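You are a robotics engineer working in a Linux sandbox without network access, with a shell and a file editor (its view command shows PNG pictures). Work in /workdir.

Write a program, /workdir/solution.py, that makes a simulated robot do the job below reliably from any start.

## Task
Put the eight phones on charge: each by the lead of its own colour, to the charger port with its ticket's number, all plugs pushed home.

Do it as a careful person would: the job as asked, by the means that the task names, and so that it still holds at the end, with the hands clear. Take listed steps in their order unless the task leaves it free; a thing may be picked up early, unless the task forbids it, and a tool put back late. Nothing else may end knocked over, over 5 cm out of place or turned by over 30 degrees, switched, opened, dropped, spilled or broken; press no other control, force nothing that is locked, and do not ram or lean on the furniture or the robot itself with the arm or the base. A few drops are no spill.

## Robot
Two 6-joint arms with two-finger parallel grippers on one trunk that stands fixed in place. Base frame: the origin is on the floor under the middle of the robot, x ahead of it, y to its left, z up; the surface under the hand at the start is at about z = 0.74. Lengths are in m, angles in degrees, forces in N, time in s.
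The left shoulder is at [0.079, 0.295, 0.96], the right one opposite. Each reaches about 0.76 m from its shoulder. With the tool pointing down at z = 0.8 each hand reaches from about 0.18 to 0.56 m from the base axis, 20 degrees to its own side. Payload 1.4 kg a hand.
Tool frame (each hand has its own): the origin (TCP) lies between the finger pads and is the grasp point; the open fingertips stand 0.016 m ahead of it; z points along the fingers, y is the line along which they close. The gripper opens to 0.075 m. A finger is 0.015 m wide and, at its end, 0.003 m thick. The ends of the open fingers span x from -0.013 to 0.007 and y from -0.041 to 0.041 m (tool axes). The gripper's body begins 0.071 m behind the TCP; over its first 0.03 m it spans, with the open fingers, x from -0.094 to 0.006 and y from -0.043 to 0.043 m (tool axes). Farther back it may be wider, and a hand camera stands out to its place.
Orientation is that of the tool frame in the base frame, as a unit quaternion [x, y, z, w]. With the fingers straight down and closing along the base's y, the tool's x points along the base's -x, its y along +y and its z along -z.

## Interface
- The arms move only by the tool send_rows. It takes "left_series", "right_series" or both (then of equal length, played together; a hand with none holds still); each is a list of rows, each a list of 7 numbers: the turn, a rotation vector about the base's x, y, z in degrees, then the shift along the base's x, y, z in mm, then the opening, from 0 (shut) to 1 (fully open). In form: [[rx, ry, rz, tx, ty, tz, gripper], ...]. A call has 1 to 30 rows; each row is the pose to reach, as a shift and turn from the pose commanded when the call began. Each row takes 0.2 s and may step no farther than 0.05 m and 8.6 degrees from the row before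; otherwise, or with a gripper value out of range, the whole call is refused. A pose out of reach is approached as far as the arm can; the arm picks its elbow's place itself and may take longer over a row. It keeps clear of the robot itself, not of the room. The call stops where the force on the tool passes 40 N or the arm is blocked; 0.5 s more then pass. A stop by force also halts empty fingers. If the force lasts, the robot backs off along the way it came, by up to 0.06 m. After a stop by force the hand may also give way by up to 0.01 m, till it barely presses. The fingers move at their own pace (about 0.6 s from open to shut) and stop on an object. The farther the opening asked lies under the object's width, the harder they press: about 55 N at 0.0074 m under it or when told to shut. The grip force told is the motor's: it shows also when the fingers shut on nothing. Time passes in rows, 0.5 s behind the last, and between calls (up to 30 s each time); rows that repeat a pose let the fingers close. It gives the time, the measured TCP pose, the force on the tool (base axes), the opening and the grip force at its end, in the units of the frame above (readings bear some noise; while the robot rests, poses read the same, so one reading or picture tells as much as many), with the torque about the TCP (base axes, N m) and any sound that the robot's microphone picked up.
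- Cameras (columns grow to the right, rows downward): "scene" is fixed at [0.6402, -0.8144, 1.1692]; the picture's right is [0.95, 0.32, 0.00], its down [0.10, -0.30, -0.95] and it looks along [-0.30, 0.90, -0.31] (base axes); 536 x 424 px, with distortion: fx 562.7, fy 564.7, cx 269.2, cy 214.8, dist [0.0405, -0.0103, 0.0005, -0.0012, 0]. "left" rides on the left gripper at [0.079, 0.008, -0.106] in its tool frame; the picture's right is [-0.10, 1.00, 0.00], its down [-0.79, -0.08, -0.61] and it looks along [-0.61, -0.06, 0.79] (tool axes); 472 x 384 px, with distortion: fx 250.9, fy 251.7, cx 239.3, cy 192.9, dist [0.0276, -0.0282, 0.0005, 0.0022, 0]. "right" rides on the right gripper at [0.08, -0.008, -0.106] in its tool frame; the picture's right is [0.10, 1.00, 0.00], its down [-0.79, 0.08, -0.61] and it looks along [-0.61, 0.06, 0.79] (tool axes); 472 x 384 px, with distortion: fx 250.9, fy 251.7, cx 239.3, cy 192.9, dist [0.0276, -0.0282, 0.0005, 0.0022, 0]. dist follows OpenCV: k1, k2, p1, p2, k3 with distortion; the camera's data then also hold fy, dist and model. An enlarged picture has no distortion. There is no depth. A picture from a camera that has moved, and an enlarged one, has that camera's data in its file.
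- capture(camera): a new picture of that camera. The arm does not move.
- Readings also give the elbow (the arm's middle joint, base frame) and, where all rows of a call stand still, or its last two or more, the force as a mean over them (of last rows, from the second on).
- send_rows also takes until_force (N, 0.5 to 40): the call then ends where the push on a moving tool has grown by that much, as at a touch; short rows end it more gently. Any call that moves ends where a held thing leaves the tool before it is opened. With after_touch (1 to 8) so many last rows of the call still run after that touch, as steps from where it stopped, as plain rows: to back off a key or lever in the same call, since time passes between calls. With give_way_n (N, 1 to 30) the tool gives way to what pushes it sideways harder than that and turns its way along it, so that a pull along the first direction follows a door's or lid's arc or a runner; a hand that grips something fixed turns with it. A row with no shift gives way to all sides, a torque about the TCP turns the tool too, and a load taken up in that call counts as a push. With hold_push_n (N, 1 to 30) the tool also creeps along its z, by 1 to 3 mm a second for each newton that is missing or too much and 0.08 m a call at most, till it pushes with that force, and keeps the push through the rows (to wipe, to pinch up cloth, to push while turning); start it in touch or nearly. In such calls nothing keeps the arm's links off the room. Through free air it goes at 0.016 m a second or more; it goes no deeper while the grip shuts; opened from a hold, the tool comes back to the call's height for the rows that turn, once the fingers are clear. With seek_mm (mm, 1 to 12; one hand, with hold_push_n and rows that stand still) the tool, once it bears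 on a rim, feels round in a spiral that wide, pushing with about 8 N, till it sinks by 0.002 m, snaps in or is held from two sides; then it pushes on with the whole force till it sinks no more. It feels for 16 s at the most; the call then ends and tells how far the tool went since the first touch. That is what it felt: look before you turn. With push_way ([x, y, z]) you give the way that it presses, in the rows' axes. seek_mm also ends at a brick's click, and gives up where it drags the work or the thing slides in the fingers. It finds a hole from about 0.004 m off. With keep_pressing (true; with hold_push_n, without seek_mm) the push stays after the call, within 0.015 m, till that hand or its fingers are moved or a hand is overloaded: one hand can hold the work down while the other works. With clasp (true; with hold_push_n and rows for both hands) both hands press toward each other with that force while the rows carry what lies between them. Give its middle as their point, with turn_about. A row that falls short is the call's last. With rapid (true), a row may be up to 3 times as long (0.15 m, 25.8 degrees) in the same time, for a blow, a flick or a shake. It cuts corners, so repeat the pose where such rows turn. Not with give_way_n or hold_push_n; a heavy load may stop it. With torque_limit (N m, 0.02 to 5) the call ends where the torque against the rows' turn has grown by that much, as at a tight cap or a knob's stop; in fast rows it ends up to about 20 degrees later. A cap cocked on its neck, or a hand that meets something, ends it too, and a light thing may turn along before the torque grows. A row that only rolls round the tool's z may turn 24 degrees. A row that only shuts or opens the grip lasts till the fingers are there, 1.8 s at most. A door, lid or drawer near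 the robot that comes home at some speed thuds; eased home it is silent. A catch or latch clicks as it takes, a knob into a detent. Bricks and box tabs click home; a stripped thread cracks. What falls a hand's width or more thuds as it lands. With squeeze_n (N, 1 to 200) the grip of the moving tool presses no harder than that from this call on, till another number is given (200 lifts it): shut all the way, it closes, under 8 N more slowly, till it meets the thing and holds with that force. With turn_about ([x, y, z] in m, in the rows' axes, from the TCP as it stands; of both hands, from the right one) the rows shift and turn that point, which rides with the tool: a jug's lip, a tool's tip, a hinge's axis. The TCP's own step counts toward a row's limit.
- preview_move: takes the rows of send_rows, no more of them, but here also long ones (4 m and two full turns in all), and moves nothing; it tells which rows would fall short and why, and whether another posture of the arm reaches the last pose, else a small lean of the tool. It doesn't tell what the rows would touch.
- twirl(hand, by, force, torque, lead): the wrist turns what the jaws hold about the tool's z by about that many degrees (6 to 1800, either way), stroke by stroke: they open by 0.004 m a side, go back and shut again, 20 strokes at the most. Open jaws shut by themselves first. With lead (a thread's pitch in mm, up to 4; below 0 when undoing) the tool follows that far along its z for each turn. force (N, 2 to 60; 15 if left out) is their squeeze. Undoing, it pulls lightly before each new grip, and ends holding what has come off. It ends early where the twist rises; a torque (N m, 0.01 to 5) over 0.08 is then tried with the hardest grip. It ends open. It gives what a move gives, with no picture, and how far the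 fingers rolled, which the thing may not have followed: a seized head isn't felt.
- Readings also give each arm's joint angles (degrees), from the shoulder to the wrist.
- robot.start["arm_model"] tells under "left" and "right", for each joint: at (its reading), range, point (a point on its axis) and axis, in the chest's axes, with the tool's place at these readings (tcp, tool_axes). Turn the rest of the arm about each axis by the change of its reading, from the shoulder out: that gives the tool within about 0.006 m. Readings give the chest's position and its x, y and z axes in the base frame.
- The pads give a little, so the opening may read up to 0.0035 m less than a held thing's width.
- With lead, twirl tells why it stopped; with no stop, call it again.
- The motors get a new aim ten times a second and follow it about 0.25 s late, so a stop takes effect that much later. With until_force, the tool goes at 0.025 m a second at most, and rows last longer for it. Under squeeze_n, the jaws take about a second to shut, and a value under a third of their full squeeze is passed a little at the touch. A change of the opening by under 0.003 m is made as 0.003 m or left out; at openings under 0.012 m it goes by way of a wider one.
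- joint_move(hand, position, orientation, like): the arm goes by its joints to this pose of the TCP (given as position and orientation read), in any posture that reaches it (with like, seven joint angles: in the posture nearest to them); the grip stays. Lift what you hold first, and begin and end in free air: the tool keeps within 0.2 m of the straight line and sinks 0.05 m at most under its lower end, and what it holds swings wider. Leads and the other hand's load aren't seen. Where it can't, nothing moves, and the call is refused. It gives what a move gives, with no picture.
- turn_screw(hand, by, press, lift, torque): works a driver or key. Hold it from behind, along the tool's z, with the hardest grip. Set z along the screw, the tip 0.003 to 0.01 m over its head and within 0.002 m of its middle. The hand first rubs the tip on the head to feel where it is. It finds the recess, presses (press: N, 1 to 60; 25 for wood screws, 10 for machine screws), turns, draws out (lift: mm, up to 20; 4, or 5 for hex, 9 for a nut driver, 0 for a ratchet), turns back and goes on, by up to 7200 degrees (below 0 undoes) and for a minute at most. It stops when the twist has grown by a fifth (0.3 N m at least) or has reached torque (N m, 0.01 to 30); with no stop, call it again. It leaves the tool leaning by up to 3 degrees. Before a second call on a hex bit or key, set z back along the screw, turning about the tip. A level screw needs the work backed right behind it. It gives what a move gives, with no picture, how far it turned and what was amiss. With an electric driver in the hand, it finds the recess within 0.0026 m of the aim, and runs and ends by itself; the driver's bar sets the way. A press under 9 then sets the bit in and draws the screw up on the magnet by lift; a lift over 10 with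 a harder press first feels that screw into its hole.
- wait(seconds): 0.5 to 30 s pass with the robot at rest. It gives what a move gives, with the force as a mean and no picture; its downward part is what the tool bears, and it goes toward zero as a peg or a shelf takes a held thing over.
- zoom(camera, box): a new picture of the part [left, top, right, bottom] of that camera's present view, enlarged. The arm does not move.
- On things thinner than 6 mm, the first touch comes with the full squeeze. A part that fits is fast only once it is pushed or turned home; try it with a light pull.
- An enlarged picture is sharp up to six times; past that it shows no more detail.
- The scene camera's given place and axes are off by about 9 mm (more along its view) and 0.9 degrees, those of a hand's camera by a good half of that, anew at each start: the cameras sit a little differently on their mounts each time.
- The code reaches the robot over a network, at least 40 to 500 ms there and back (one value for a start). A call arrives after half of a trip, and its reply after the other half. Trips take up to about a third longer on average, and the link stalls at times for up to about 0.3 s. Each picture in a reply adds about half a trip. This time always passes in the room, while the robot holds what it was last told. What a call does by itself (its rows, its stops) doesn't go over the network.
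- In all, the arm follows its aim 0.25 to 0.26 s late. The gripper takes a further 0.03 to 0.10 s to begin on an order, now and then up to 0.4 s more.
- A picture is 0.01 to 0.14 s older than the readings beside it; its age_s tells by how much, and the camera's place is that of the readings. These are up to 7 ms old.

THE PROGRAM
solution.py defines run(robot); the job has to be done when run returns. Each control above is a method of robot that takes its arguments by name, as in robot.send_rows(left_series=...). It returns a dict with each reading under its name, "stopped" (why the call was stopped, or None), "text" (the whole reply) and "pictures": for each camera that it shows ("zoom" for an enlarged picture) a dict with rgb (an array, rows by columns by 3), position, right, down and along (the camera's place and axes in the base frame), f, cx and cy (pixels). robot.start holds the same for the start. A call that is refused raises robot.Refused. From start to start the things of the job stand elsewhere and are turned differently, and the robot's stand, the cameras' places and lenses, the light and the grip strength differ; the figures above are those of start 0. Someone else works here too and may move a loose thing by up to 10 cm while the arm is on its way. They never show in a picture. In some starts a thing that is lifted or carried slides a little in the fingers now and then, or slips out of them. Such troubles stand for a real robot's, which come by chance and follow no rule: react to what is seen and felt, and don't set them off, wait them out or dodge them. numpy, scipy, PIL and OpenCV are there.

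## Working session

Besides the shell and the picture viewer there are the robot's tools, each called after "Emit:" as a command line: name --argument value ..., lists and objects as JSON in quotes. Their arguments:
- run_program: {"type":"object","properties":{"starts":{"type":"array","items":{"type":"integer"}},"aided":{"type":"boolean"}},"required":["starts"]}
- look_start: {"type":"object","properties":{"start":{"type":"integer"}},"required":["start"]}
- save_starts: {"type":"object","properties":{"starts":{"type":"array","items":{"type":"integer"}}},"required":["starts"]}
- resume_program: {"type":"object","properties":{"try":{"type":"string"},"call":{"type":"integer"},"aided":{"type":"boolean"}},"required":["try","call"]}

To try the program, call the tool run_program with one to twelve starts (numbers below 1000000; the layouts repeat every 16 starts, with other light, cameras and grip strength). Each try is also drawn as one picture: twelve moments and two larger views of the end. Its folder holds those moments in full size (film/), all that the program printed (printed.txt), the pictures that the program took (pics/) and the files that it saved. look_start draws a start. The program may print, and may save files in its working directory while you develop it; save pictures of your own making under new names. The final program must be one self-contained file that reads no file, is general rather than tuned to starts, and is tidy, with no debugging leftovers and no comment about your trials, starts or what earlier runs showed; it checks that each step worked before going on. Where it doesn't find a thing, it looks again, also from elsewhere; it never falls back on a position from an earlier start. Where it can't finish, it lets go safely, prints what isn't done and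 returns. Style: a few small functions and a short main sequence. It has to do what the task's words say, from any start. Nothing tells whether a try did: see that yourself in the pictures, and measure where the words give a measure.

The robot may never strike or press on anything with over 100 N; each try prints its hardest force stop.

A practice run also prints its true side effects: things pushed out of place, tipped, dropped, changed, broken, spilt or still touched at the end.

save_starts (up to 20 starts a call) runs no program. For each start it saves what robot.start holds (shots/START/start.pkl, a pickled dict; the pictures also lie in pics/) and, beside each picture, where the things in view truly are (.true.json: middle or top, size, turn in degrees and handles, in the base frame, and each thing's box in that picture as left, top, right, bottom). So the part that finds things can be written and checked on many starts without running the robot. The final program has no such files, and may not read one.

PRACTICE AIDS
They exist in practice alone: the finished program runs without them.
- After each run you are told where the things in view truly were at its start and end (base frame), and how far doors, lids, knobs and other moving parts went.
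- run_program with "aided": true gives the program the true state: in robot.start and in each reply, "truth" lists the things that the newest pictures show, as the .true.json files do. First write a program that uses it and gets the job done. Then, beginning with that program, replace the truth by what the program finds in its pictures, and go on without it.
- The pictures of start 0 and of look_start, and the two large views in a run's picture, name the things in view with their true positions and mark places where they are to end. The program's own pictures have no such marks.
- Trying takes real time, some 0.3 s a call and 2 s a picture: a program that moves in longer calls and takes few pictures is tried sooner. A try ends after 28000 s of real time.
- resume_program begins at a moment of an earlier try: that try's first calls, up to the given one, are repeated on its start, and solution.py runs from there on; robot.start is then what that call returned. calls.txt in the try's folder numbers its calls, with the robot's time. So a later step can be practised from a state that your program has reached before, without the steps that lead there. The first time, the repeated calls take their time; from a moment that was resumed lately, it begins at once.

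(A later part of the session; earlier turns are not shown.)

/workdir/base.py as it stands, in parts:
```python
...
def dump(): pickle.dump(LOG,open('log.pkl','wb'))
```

View /workdir/v/a.png

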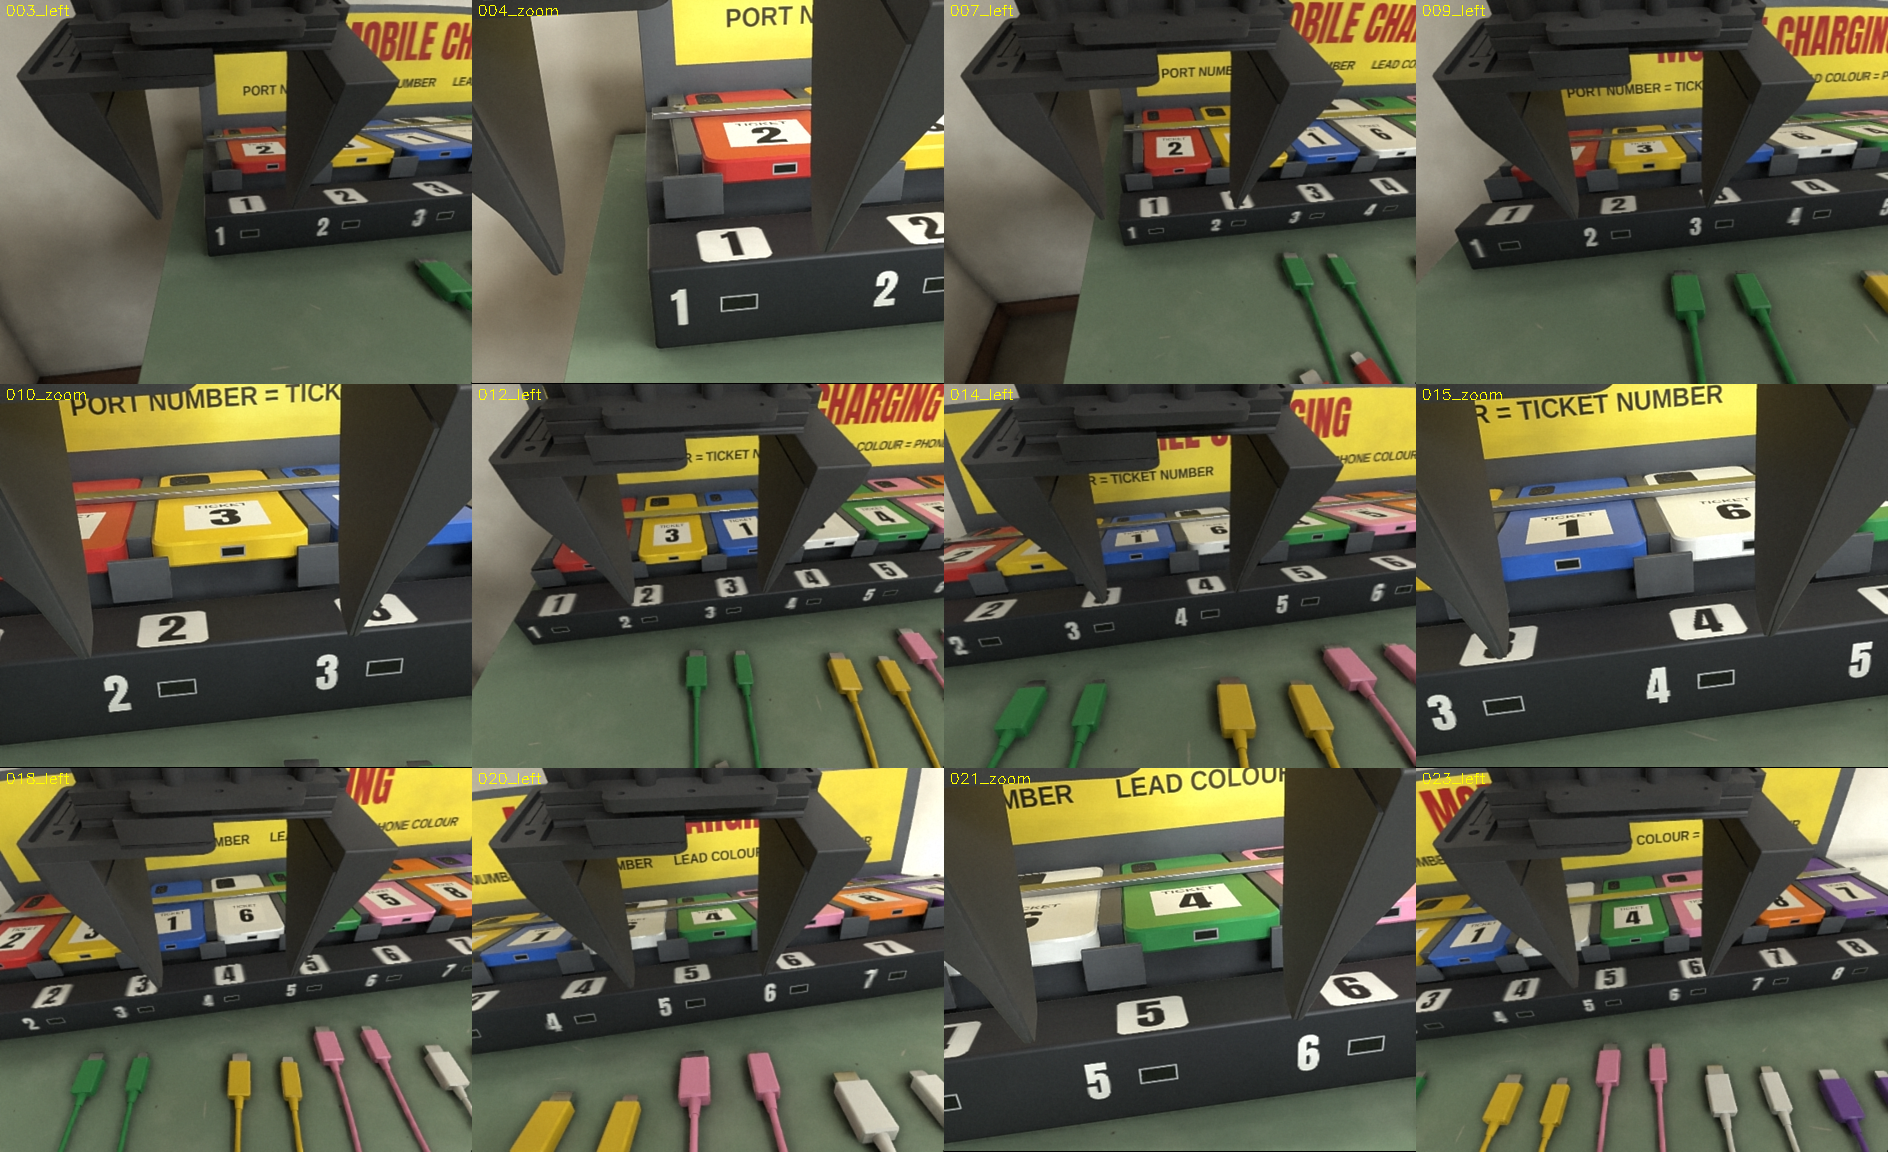

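```bash
cd /workdir; cat > geo.py <<'E'
import numpy as np, cv2, pickle
from scipy.spatial.transform import Rotation as Rot
np.set_printoptions(precision=4,suppress=True,linewidth=200)
class Cam:
    def __init__(s,p):
        s.rgb=p['rgb'];s.f=np.array([p['f'],p.get('fy',p['f'])],float);s.c=np.array([p['cx'],p['cy']],float)
        s.dist=np.array(p.get('dist',np.zeros(5)),float)
        M=np.array([p['right'],p['down'],p['along']],float).T
        s.R=Rot.from_matrix(M).as_matrix(); s.t=np.array(p['position'],float); s.k=1.0
    def pc(s,Q):
        x=Q[...,0]/Q[...,2];y=Q[...,1]/Q[...,2];k1,k2,p1,p2,k3=s.dist
        r2=np.minimum(x*x+y*y,2.0);g=1+r2*(k1+r2*(k2+r2*k3))
        u=x*g+2*p1*x*y+p2*(r2+2*x*x);v=y*g+p1*(r2+2*y*y)+2*p2*x*y
        return np.stack([u,v],-1)*s.f*s.k+s.c
    def proj(s,P): return s.pc((np.asarray(P,float)-s.t)@s.R)
    def rayc(s,uv):
        uv=np.asarray(uv,float);K=np.array([[s.f[0]*s.k,0,s.c[0]],[0,s.f[1]*s.k,s.c[1]],[0,0,1]])
        n=cv2.undistortPoints(uv.reshape(-1,1,2),K,s.dist).reshape(uv.shape)
        return np.concatenate([n,np.ones(uv.shape[:-1]+(1,))],-1)
    def ray(s,uv): return s.rayc(uv)@s.R.T
    def onplane(s,uv,ax,val):
        d=s.ray(uv);return s.t+d*((val-s.t[ax])/d[...,ax])[...,None]
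    def warp(s,o,a,b,na,nb,img=None):
        j,i=np.meshgrid(np.arange(na)-(na-1)/2,np.arange(nb)-(nb-1)/2)
        uv=s.proj(o+j[...,None]*a+i[...,None]*b).astype(np.float32)
        return cv2.remap(s.rgb if img is None else img,uv[...,0],uv[...,1],cv2.INTER_CUBIC,borderMode=cv2.BORDER_CONSTANT)
def tri(cs,uvs):
    A=0;b=0
    for c,uv in zip(cs,uvs):
        d=c.ray(uv);d/=np.linalg.norm(d);M=np.eye(3)-np.outer(d,d);A=A+M;b=b+M@c.t
    return np.linalg.solve(A,b)
E
cat > t.py <<'E'
from geo import *
L=pickle.load(open('runs/004_start0/log.pkl','rb'))
C=[Cam(p) for p in L]
f=lambda u,v:np.array([471-u,383-v])
print('port2',tri([C[0],C[3],C[5]],[f(351,224),f(204,234),f(176,236)]))
print('port3',tri([C[0],C[3],C[5],C[6]],[f(444,216),f(308,224),f(262,227),f(160,243)]))
print('port4',tri([C[3],C[5],C[6],C[8]],[f(405,214),f(342,217),f(266,230),f(232,230)]))
print('label2',tri([C[0],C[3],C[5]],[f(343,196),f(202,205),f(176,211)]))
print('phone yellow',tri([C[0],C[3],C[5]],[f(374,160),f(231,167),f(201,174)]))
print('phone blue',tri([C[0],C[5],C[6]],[f(447,153),f(276,167),f(190,173)]))
print('ticket yellow',tri([C[3],C[5]],[f(228,149),f(201,148)]))
for i in (3,6,9,2,5):
    for t in L[i]['truth']:
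        if t['name'] in('green slim plug','yellow slim plug'): print(i,t['name'],np.array([471,383])-C[i].proj(t['centre']))
E
python3 t.py
```

```text
port2 [0.5308 0.3486 0.7641]
port3 [0.5346 0.2627 0.7618]
port4 [0.5361 0.1759 0.7619]
label2 [0.5484 0.3483 0.7812]
phone yellow [0.5604 0.3204 0.8099]
phone blue [0.574  0.2386 0.805 ]
ticket yellow [0.6126 0.32   0.8125]
3 yellow slim plug [562.9159 319.9524]
3 green slim plug [347.7926 318.1857]
6 yellow slim plug [368.5612 357.168 ]
6 green slim plug [136.9763 345.2129]
9 yellow slim plug [124.9708 386.9752]
9 green slim plug [-80.4361 359.3987]
2 yellow slim plug [551.8886 289.5318]
2 green slim plug [415.0719 287.641 ]
5 yellow slim plug [432.8083 314.1371]
5 green slim plug [274.8876 304.6273]
```

```bash
cd /workdir; cat > t.py <<'E'
from geo import *
L=pickle.load(open('runs/004_start0/log.pkl','rb'))
C=[Cam(p) for p in L]
ims=[]
for i in (4,7,10):
    c=C[i];y=L[i]['read']['left_position'][1]
    ims.append(np.hstack([c.warp(np.array([0.534,y,0.762]),np.array([0,-1,0])*2e-4,np.array([0,0,-1])*2e-4,900,280),c.warp(np.array([0.568,y,0.805]),np.array([0,-1,0])*2e-4,np.array([0,0,-1])*2e-4,900,280)]))
ims.append(np.hstack([C[i].warp(np.array([0.62,0.3,0.812]),np.array([0,-1,0])*3e-4,np.array([-1,0,0])*3e-4,900,400) for i in (4,5)]))
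cv2.imwrite('v/a.png',np.vstack(ims)[:,:,::-1])
E
python3 t.py
```

```text
(no output)
```

View /workdir/v/a.png

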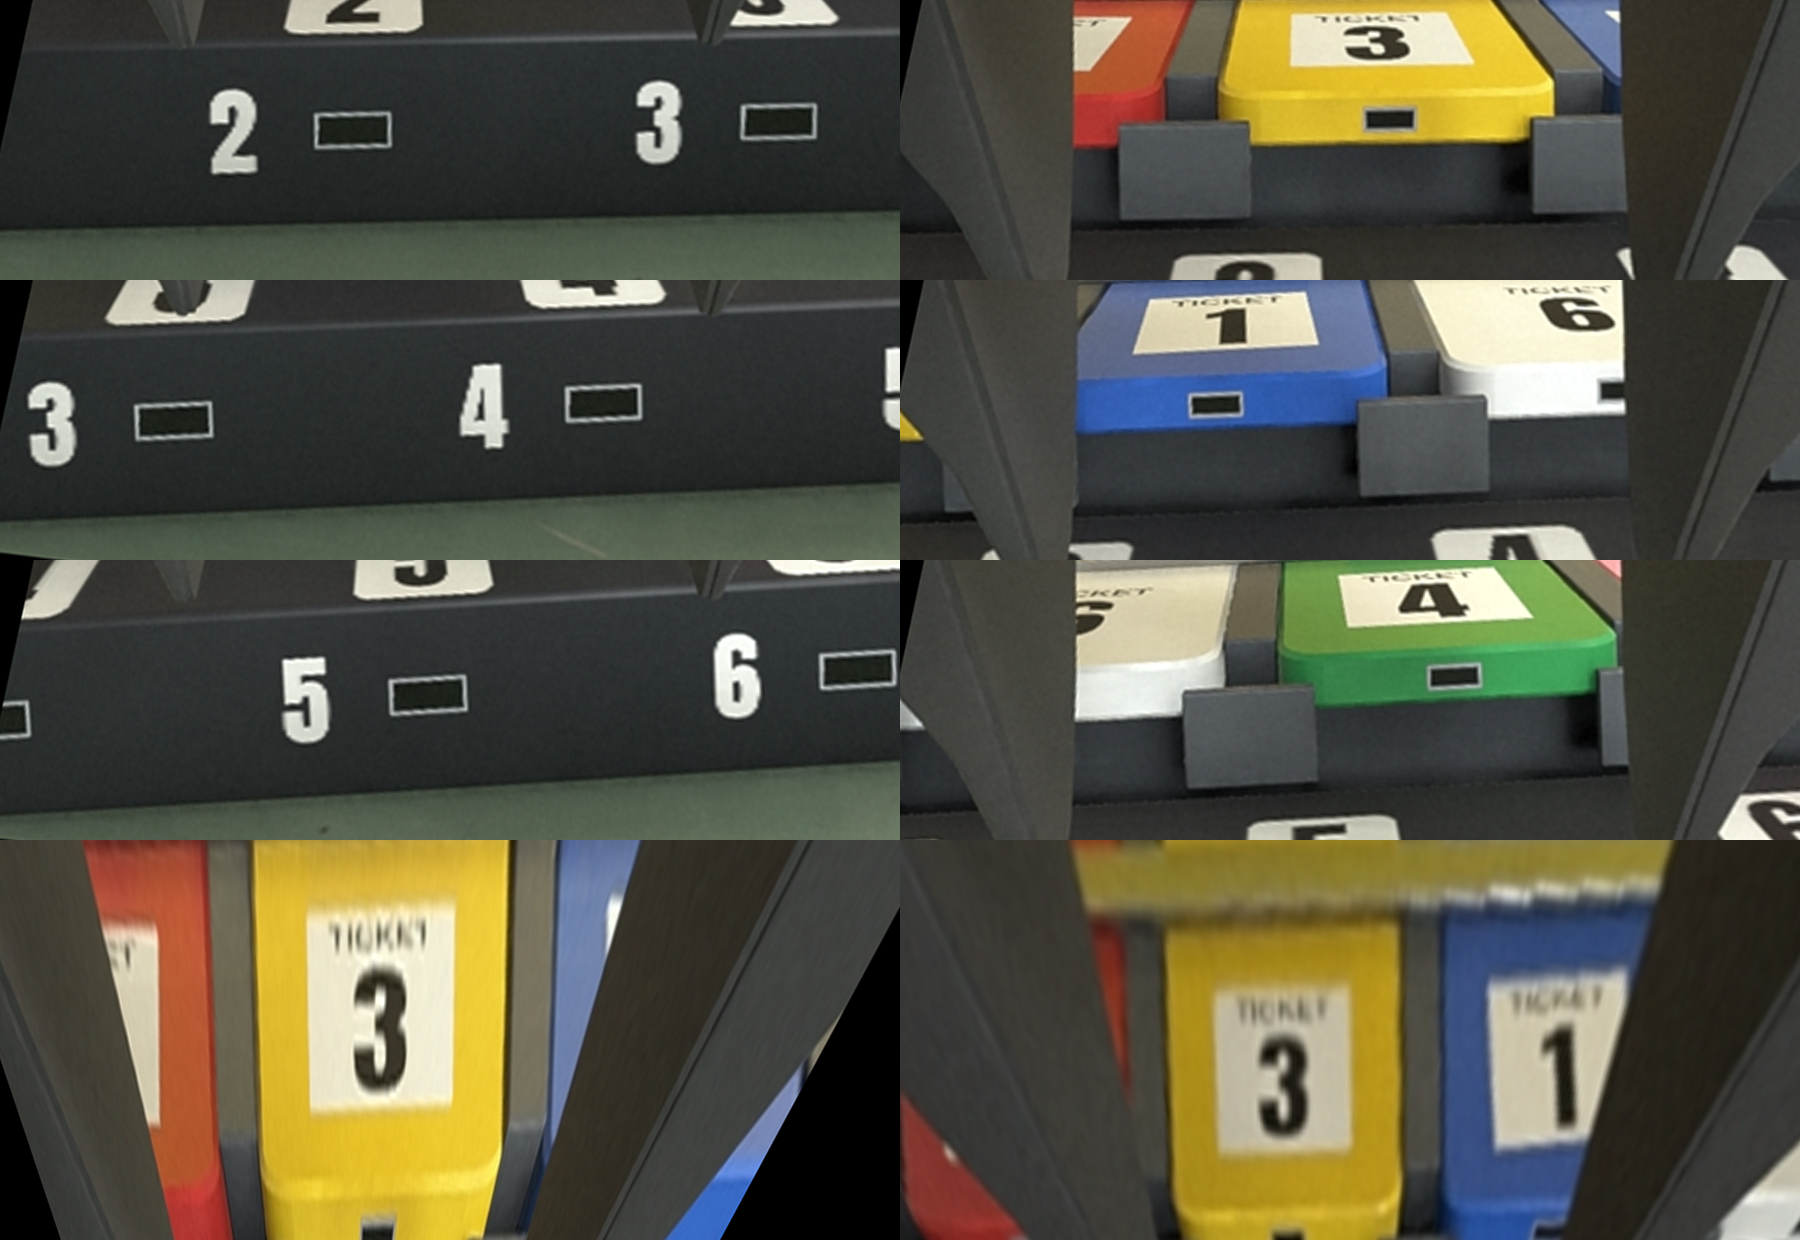

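```bash
cd /workdir; cat > lm.py <<'E'
from geo import *
from scipy.optimize import least_squares
EX,EY,EZ=np.eye(3)
def box(a,b,w,h,soft):
    return np.clip((w/2-abs(a))/soft+.5,0,1)*np.clip((h/2-abs(b))/soft+.5,0,1)
KINDS={ # axis b, half size of patch, pattern
 'port':(EZ,(0.0105,0.006)),'socket':(EZ,(0.0075,0.0037)),'label':(EX,(0.018,0.0145)),'ticket':(EX,(0.026,0.030))}
def pattern(kind,a,b,soft):
    if kind=='port': return box(a,b,.0152,.0072,soft)-1.15*box(a,b,.0136,.0056,soft),np.ones_like(a)
    if kind=='socket': return -box(a,b,.0092,.0036,soft),np.ones_like(a)
    if kind=='label': return box(a,b,.026,.021,soft),1-box(a,b,.015,.018,1e-6)
    if kind=='ticket': return box(a,b,.042,.050,soft),1-box(a,b,.034,.046,1e-6)
def match(c,kind,P,reach):
    B,(ha,hb)=KINDS[kind]
    Q=(P-c.t)@c.R
    if Q[2]<0.05: return None
    uv=c.proj(P);H,W=c.rgb.shape[:2]
    if not(3<uv[0]<W-4 and 3<uv[1]<H-4) or np.hypot(*Q[:2])/Q[2]>1.3: return None
    mm=Q[2]/c.f[0]; res=max(mm/2,hb/30,reach/60)
    na,nb,m=int(ha/res)*2+1,int(hb/res)*2+1,int(reach/res)+1
    img=c.rgb.max(2) if kind=='socket' else c.rgb.min(2) if kind=='ticket' else c.rgb.mean(2)
    w=c.warp(P,EY*res,B*res,na+2*m,nb+2*m,img.astype(np.float32))
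    a,b=np.meshgrid((np.arange(na)-na//2)*res,(np.arange(nb)-nb//2)*res)
    T,M=pattern(kind,a,b,res)
    sb=np.linalg.norm(c.proj(P+B*1e-3)-uv)*1e3
    T=cv2.GaussianBlur(T.astype(np.float32),(0,0),0.7*mm/res,sigmaY=0.7/sb/res)
    S=np.nan_to_num(cv2.matchTemplate(w,T,cv2.TM_CCOEFF_NORMED,mask=M.astype(np.float32)),nan=0,posinf=0,neginf=0)
    i,j=np.unravel_index(S.argmax(),S.shape)
    if not(0<i<2*m and 0<j<2*m): return None
    pk=lambda l,c,r:(l-r)/(2*(l-2*c+r)-1e-12)
    X=P+EY*res*(j-m+pk(*S[i,j-1:j+2]))+B*res*(i-m+pk(*S[i-1:i+2,j]))
    return c.proj(X),S[i,j]
def moved(c,x):
    import copy;d=copy.copy(c);d.R=Rot.from_rotvec(x[:3]).as_matrix()@c.R;d.t=c.t+x[3:6];return d
def fitpose(c,P,uv,sig,sr,st):
    f=lambda x:np.r_[((moved(c,x).proj(P)-uv)/sig[:,None]).ravel(),x[:3]/sr,x[3:]/st]
    r=least_squares(f,np.zeros(6),loss='soft_l1',x_scale=1e-2)
    return moved(c,r.x)
E
cat > ba.py <<'E'
from lm import *
import sys
from scipy.sparse import lil_matrix
def model(g):
    k=np.arange(8)-3.5;M={}
    for i in range(8):
        M['port',i]=np.array([0,-k[i]*g[0],g[1]])
        M['label',i]=np.array([g[2],-k[i]*g[0]+g[3],g[4]])
        M['socket',i]=np.array([g[5],-k[i]*g[6]+g[7],g[8]])
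        M['ticket',i]=np.array([g[9],-k[i]*g[6]+g[7],g[10]])
    return M
G=np.array([.086,.021,.016,0,.04,.036,.082,0.025,.066,.075,.073])
def track(c,M):
    for kinds,reach,thr,sr,st in ((['label'],.03,.8,.05,.02),(['label','port'],.008,.7,.05,.02),(['label','port','socket','ticket'],.008,.7,.05,.02),(['label','port','socket','ticket'],.003,.75,.05,.02)):
        ob={}
        for k,P in M.items():
            if k[0] in kinds:
                r=match(c,k[0],P,reach)
                if r and r[1]>thr: ob[k]=r
        if len(ob)<1: return c,{}
        c=fitpose(c,np.array([M[k] for k in ob]),np.array([v[0] for v in ob.values()]),np.array([1 if k[0] in('port','label') else 3 for k in ob]),sr,st)
    return c,ob
if __name__=='__main__':
    L=pickle.load(open('runs/004_start0/log.pkl','rb'));M=model(G)
    ims=[]
    for i in (0,2,3,4,5,6,8,9,11,12,19,22):
        c=Cam(L[i]);c.t-=[.535,.134,.74]
        c,ob=track(c,M)
        im=c.rgb.copy()
        for k,P in M.items():
            if ((P-c.t)@c.R)[2]>0.03: cv2.circle(im,tuple(map(int,c.proj(P))),3,(255,0,255),1)
        for k,v in ob.items(): cv2.circle(im,tuple(map(int,v[0])),1,(0,255,255),-1)
        ims.append(cv2.resize(im[::-1,::-1,::-1],(472,384)))
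        print(i,{k[0][0]+str(k[1]):round(float(v[1]),2) for k,v in ob.items()})
    cv2.imwrite('v/a.png',np.vstack([np.hstack(ims[i:i+4]) for i in (0,4,8)]))
E
python3 ba.py
```

```text
0 {}
2 {'p0': 0.91, 'l0': 0.76, 'p1': 0.93, 'p2': 0.91, 'l2': 0.75, 'p3': 0.87, 'l3': 0.77}
3 {}
4 {}
5 {'p0': 0.91, 'l0': 0.78, 'p1': 0.9, 'p2': 0.89, 'l2': 0.77, 'p3': 0.9, 'l3': 0.78, 'p4': 0.87, 'l4': 0.77}
6 {'p1': 0.95, 'l1': 0.78, 'p2': 0.93, 'l2': 0.82, 'p3': 0.93, 'l3': 0.83, 'p4': 0.94, 'l4': 0.81, 'p5': 0.92, 'l5': 0.77}
8 {'p1': 0.84, 'l1': 0.79, 'p2': 0.9, 'p3': 0.87, 'l3': 0.83, 'p4': 0.89, 'p5': 0.87, 'l5': 0.8}
9 {}
11 {'p2': 0.92, 'p3': 0.94, 'p4': 0.93, 'p5': 0.93, 'p6': 0.91, 'l6': 0.81, 'p7': 0.91, 'l7': 0.79}
12 {'p4': 0.95, 'l4': 0.8, 'p5': 0.94, 'l5': 0.76, 'p6': 0.95, 'p7': 0.94, 'l7': 0.76}
19 {'p2': 0.92, 'l2': 0.78, 'p3': 0.78, 'p4': 0.91, 'l4': 0.81, 'p6': 0.94, 'l6': 0.81}
22 {}
```

View /workdir/v/a.png

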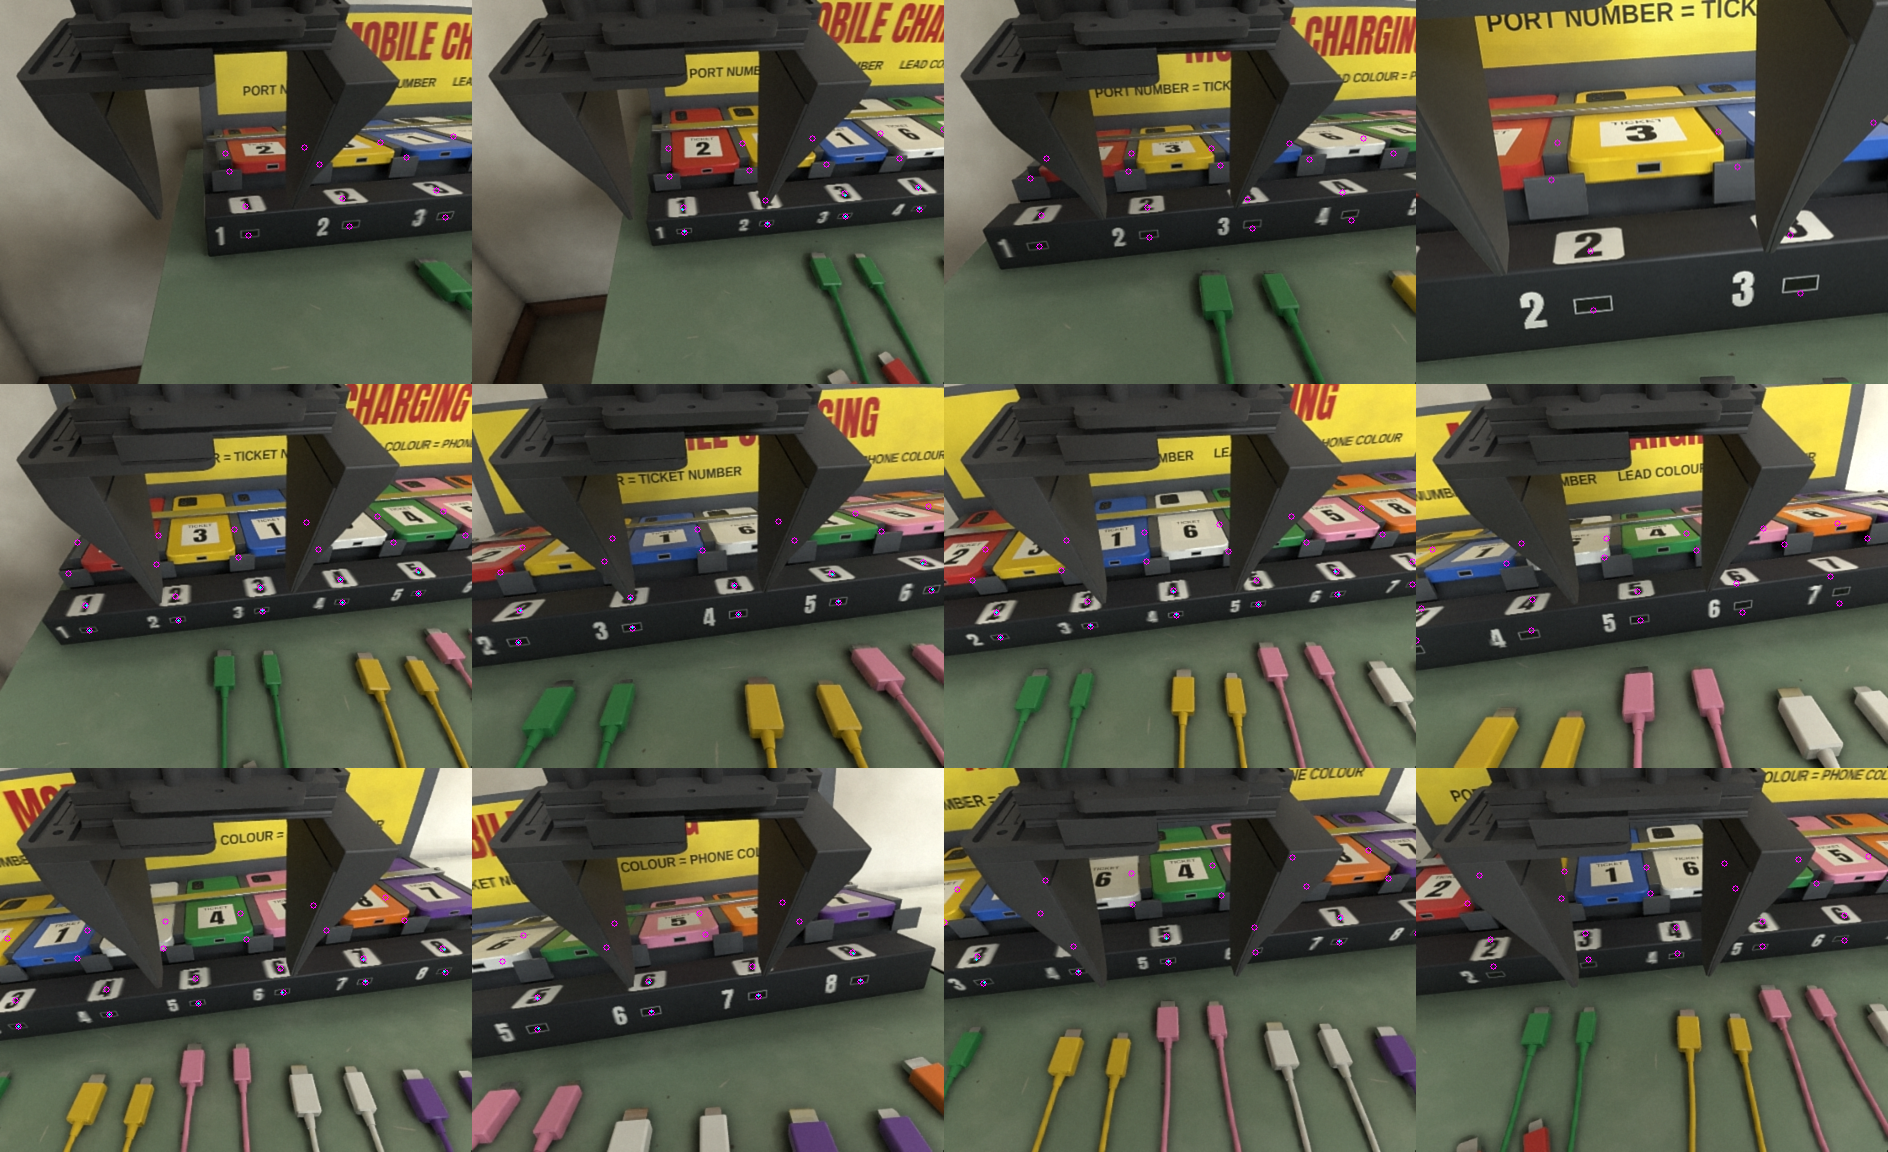

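```bash
cd /workdir; cat > t.py <<'E'
from ba import *
L=pickle.load(open('runs/004_start0/log.pkl','rb'));M=model(G)
ims=[]
for i in (2,5,6,8,11,12):
    c=Cam(L[i]);c.t-=[.535,.134,.74]
    c,ob=track(c,M)
    ims.append(c.warp(np.array([0.036,0,0.066]),-EY*4e-4,-EZ*4e-4,1801,61))
for i in (2,5,8,11):
    c=Cam(L[i]);c.t-=[.535,.134,.74]
    c,ob=track(c,M)
    ims.append(c.warp(np.array([0.016,0,0.04]),-EY*4e-4,-EX*4e-4,1801,101))
im=np.vstack(ims).copy()
for x in range(25,1801,125): im[:,x]=(255,0,255)
cv2.imwrite('v/a.png',im[:,:,::-1])
E
python3 t.py
```

```text
(no output)
```

View /workdir/v/a.png

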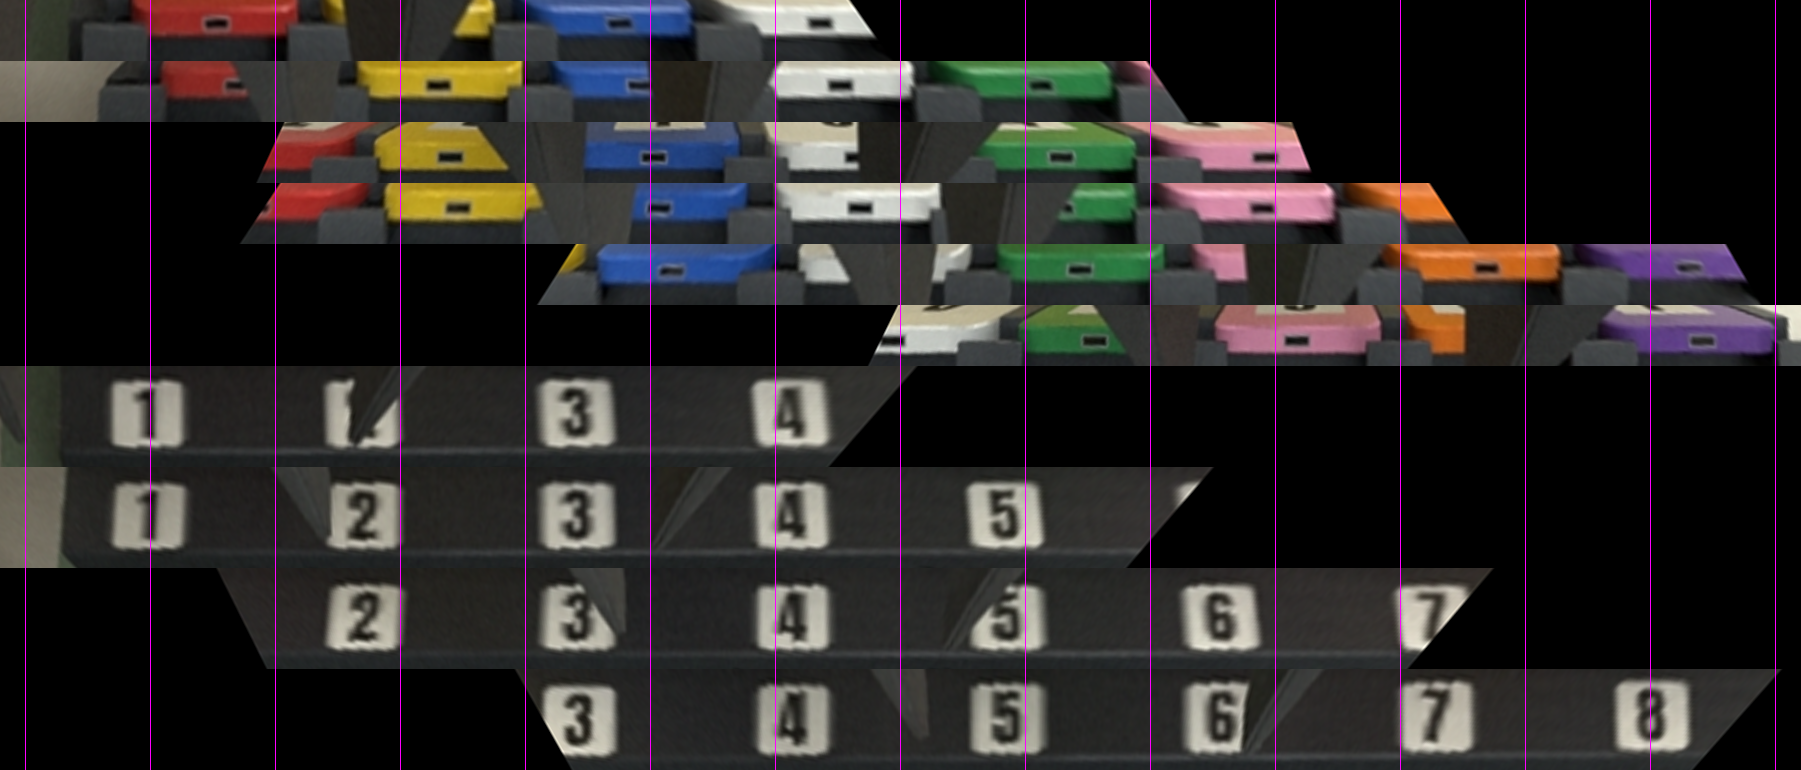

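```bash
cd /workdir; sed -i "s/'label':(EX,(0.018,0.0145))/'label':(EX,(0.020,0.0155))/; s/box(a,b,.026,.021,soft),1-box(a,b,.015,.018,1e-6)/box(a,b,.029,.026,soft),1-box(a,b,.017,.024,1e-6)/" lm.py
python3 - <<'E'
import re
s=open('/workdir/ba.py').read()
s=s[:s.index("if __name__")]
s=s.replace("G=np.array([.086,.021,.016,0,.04,.036,.082,0.025,.066,.075,.073])","G=np.array([.086,.021,.016,0,.04,.05,.086,0.0,.064,.093,.07])")
s+='''
def lock(c,M,kinds=('port',)):
    best=None
    for dy in (0,):
        ob={}
        for k,P in M.items():
            if k[0] in('label','port'):
                r=match(c,k[0],P,.035 if k[0]=='label' else .02)
                if r and r[1]>.8: ob[k]=r
    return ob
def gather(run,off,M):
    L=pickle.load(open(run+'/log.pkl','rb'));out=[]
    for i,p in enumerate(L):
        c0=Cam(p);c0.t-=off;c=c0
        if p['box'] is not None and out and out[-1][0]==i-1:
            c=Cam(p);c.R=out[-1][2].R;c.t=out[-1][2].t
        c,ob=track(c,M)
        if len(ob)>=(4 if p['box'] is None else 2): out.append((i,c0,c,ob,p))
    return out
if __name__=='__main__':
    M=model(G)
    for run,off in(('runs/004_start0',[.535,.134,.74]),('runs/004_start13',[.51,.06,.74])):
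        out=gather(run,off,M)
        for i,c0,c,ob,p in out:
            e=[np.linalg.norm(c.proj(M[k])-v[0]) for k,v in ob.items()]
            print(i,p['side'],p['box'] is not None,np.round((c.t-c0.t)*1e3,1),np.round(Rot.from_matrix(c.R@c0.R.T).as_rotvec(degrees=True),1),' '.join(k[0][0]+str(k[1])+':%d'%(100*v[1]) for k,v in ob.items()),'%.2f'%np.mean(e))
        pickle.dump(out,open(run+'/ob.pkl','wb'))
'''
open('/workdir/ba.py','w').write(s)
E
time python3 ba.py
```

```text
0 left False [7.1 4.8 7.1] [-0.5  3.1 -0.7] p0:97 l0:94 p1:95 l1:93 p2:93 l2:93 0.17
1 left True [6.2 4.6 7.4] [-0.7  3.1 -0.6] p0:93 l0:94 0.00
2 left False [ 7.5  5.5 13.4] [-0.5  2.7 -0.9] p0:90 l0:94 p1:91 l1:78 p2:88 l2:91 p3:88 l3:94 0.23
3 left False [5.9 2.5 5.6] [ 0.5  2.7 -1. ] p0:96 l0:92 p1:97 l1:92 p2:96 p3:95 l3:91 0.16
4 left True [4.5 0.5 4.8] [ 0.8  2.4 -0.6] p1:94 l1:88 p2:96 0.07
5 left False [ 6.9  2.4 12.7] [ 0.6  2.6 -1. ] p0:92 l0:92 p1:92 l1:88 p2:88 l2:91 p3:92 l3:92 p4:86 l4:92 0.19
6 left False [5.4 0.8 3.9] [ 1.7  2.1 -1.2] p1:95 l1:87 p2:95 l2:90 p3:93 l3:90 p4:95 l4:88 p5:93 l5:75 0.37
7 left True [ 6.1 -0.9  4.6] [ 1.9  2.5 -0.9] p2:95 l2:88 p3:96 l3:91 0.47
8 left False [10.3  0.1 14.5] [ 1.7  3.3 -1. ] p1:92 l1:92 p2:93 l2:75 p3:88 l3:95 p4:89 p5:86 l5:92 0.20
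9 left False [ 8.7 -1.9  5.8] [ 2.7  2.8 -1.1] p3:95 l3:95 p4:94 l4:95 p5:94 l5:82 p6:94 l6:93 0.22
10 left True [ 6.7 -5.2  5.3] [ 3.1  2.5 -0.4] p4:94 l4:92 p5:96 l5:79 0.21
11 left False [ 9.5 -4.  10.8] [ 2.6  2.3 -1.1] p2:92 p3:96 l3:92 p4:93 l4:91 p5:93 p6:91 l6:92 p7:91 l7:93 0.19
14 left False [-2.2  6.5 -7.1] [ 5.   4.  -1.8] p4:92 l4:88 p5:93 p6:90 l6:88 0.28
16 left False [ 4.5 -2.5  6. ] [ 2.7  2.2 -1.3] p4:93 l4:79 p5:93 l5:92 p7:92 l7:90 0.24
17 left True [ 3.6 -4.6  7.2] [ 3.   2.3 -1. ] p5:95 l5:92 p6:75 0.07
19 left False [10.5 -4.2 12.6] [ 2.1  2.6 -1.3] p2:89 l2:93 p3:77 p4:91 l4:92 p6:93 l6:93 0.15
20 left True [10.  -1.5 13.4] [ 1.6  2.7 -1.8] p3:89 p4:95 l4:91 0.09
22 left False [ 9.3 -0.4 13.9] [ 1.2  2.8 -1.2] p1:93 l1:92 p2:88 p3:91 l3:93 p4:91 p5:90 l5:94 0.15
23 left True [ 9.8 -0.4 14.4] [ 1.1  3.  -1.2] p2:94 p3:96 l3:92 p4:88 0.09
25 left False [ 5.7  3.7 10.2] [ 0.1  1.7 -1.2] p0:93 p1:92 l1:88 p3:92 l3:89 p4:90 l4:79 0.20
26 left True [ 3.2  3.4 12.4] [-0.2  1.7 -1. ] p1:95 l1:86 0.00
28 left False [ 4.4  5.2 12. ] [-0.5  1.6 -0.6] p0:89 l0:90 p1:93 p2:89 l2:88 0.17
29 left True [ 5.7  4.2 13.3] [-0.3  2.1 -0.5] p0:95 l0:89 p1:97 0.16
30 left False [ 8.2 10.9  8.6] [ 0.3  2.8 -0.9] p1:80 p2:91 l2:76 p3:88 l3:92 p4:77 l4:90 l5:77 0.28
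31 left False [3.1 4.7 4.6] [ 0.5  1.7 -0.4] p0:92 l0:87 p2:96 l2:90 0.17
32 left False [ 1.8 -0.2  0.3] [ 0.1  0.7 -1.3] p0:94 l0:87 p1:93 l1:88 p3:75 0.42
33 left False [-1.6  4.6  4. ] [-1.   0.9 -3.2] p0:91 l0:84 p2:94 l2:87 0.36
34 left False [5.6 2.  9.4] [-0.1  2.5 -1.1] p1:95 l1:94 p2:91 p3:94 p4:93 l4:89 p5:83 0.22
38 left False [-1.1 -1.6 18.9] [0.6 2.4 0.3] p3:95 l3:91 p4:92 l4:89 0.15
40 left False [-1.6 -1.7 18.4] [0.6 2.3 0.3] p3:96 l3:91 p4:90 l4:88 0.14
42 left False [ 7.8  2.5 13. ] [-0.1  2.2 -1.1] p0:95 p3:93 l3:92 p4:90 l4:89 0.20
46 right False [ 15.2 -28.9  11.9] [1.8 0.2 1.4] p5:89 l5:94 p6:93 l6:93 p7:92 l7:93 0.18
47 right False [ 14.5 -24.8   9. ] [1.2 0.8 2.3] p4:94 l4:92 p5:94 l5:95 p6:94 l6:96 p7:93 l7:87 0.20
48 right True [ 14.3 -26.6   9. ] [1.4 0.9 2.6] p6:94 l6:95 p7:94 l7:85 0.25
49 right False [ 14.2 -24.    7.3] [ 1.7 -0.1  1.5] p3:84 p4:94 l4:91 p5:90 p6:91 l6:91 p7:94 l7:90 0.16
50 right False [ 14.5 -19.    5.7] [0.8 0.7 2.1] p3:94 l3:93 p4:95 l4:78 p5:94 l5:93 p6:96 l6:94 0.20
51 right True [ 14.3 -17.3   6. ] [0.6 0.9 1.6] p4:96 l4:76 p5:95 l5:93 0.25
52 right False [ 19.4 -14.2  10.5] [1.8 0.1 1.5] p2:90 l2:94 p3:95 l3:93 p4:91 l4:93 p5:95 l5:78 p6:96 l6:93 0.18
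53 right False [ 17.4 -16.6   5.8] [1.  1.  1.5] p2:90 l2:94 p3:94 l3:94 p4:95 l4:93 p5:93 l5:78 p6:95 l6:94 0.19
54 right True [ 18.5 -15.    6.8] [0.7 1.4 1.2] p4:95 l4:92 p5:95 l5:78 0.24
55 right False [ 18.4 -16.3   7.4] [1.1 0.9 1.5] p2:91 l2:94 p3:94 l3:93 p4:96 l4:93 p5:94 l5:88 p6:96 l6:93 0.18
57 right False [ 18.1 -15.7   7.2] [1.6 0.7 1.4] p2:90 p3:94 l3:82 p4:95 l4:86 p5:96 l5:93 p6:92 l6:83 0.31
58 right True [ 14.8 -15.3   4.3] [ 1.5 -0.2  1.3] p4:96 l4:82 p5:96 l5:90 0.12
60 right False [  8.6 -17.8   9.6] [ 0.9 -0.2  0.2] p4:92 l4:89 p6:94 l6:91 0.14
61 right True [ 11.4 -17.6   6.8] [ 1.  -0.2  0.2] p6:95 l6:90 0.00
63 right False [ 14.8 -27.   10.4] [1.9 0.1 1.4] p5:90 l5:93 p6:91 l6:77 p7:93 l7:92 0.24
64 right True [ 14.4 -23.7  12. ] [1.3 0.4 0.7] p6:95 l6:75 p7:93 l7:92 0.29
real	0m26.126s
user	0m24.621s
sys	0m1.131s
```

```bash
cd /workdir; cat > t.py <<'E'
from ba import *
out=pickle.load(open('runs/004_start0/ob.pkl','rb'));M=model(G)
ims=[]
for i,c0,c,ob,p in out:
    if i in(2,4,5,6,7,8,10,11,20,23,48,51): ims.append(c.warp(np.array([0.05,0,0.064]),-EY*4e-4,-EZ*4e-4,1801,81))
im=np.vstack(ims).copy()
for k in range(8): im[:,int(900+(k-3.5)*215)]=(255,0,255)
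im[40::81]=(255,0,255)
cv2.imwrite('v/a.png',im[:,:,::-1])
E
python3 t.py
```

```text
(no output)
```

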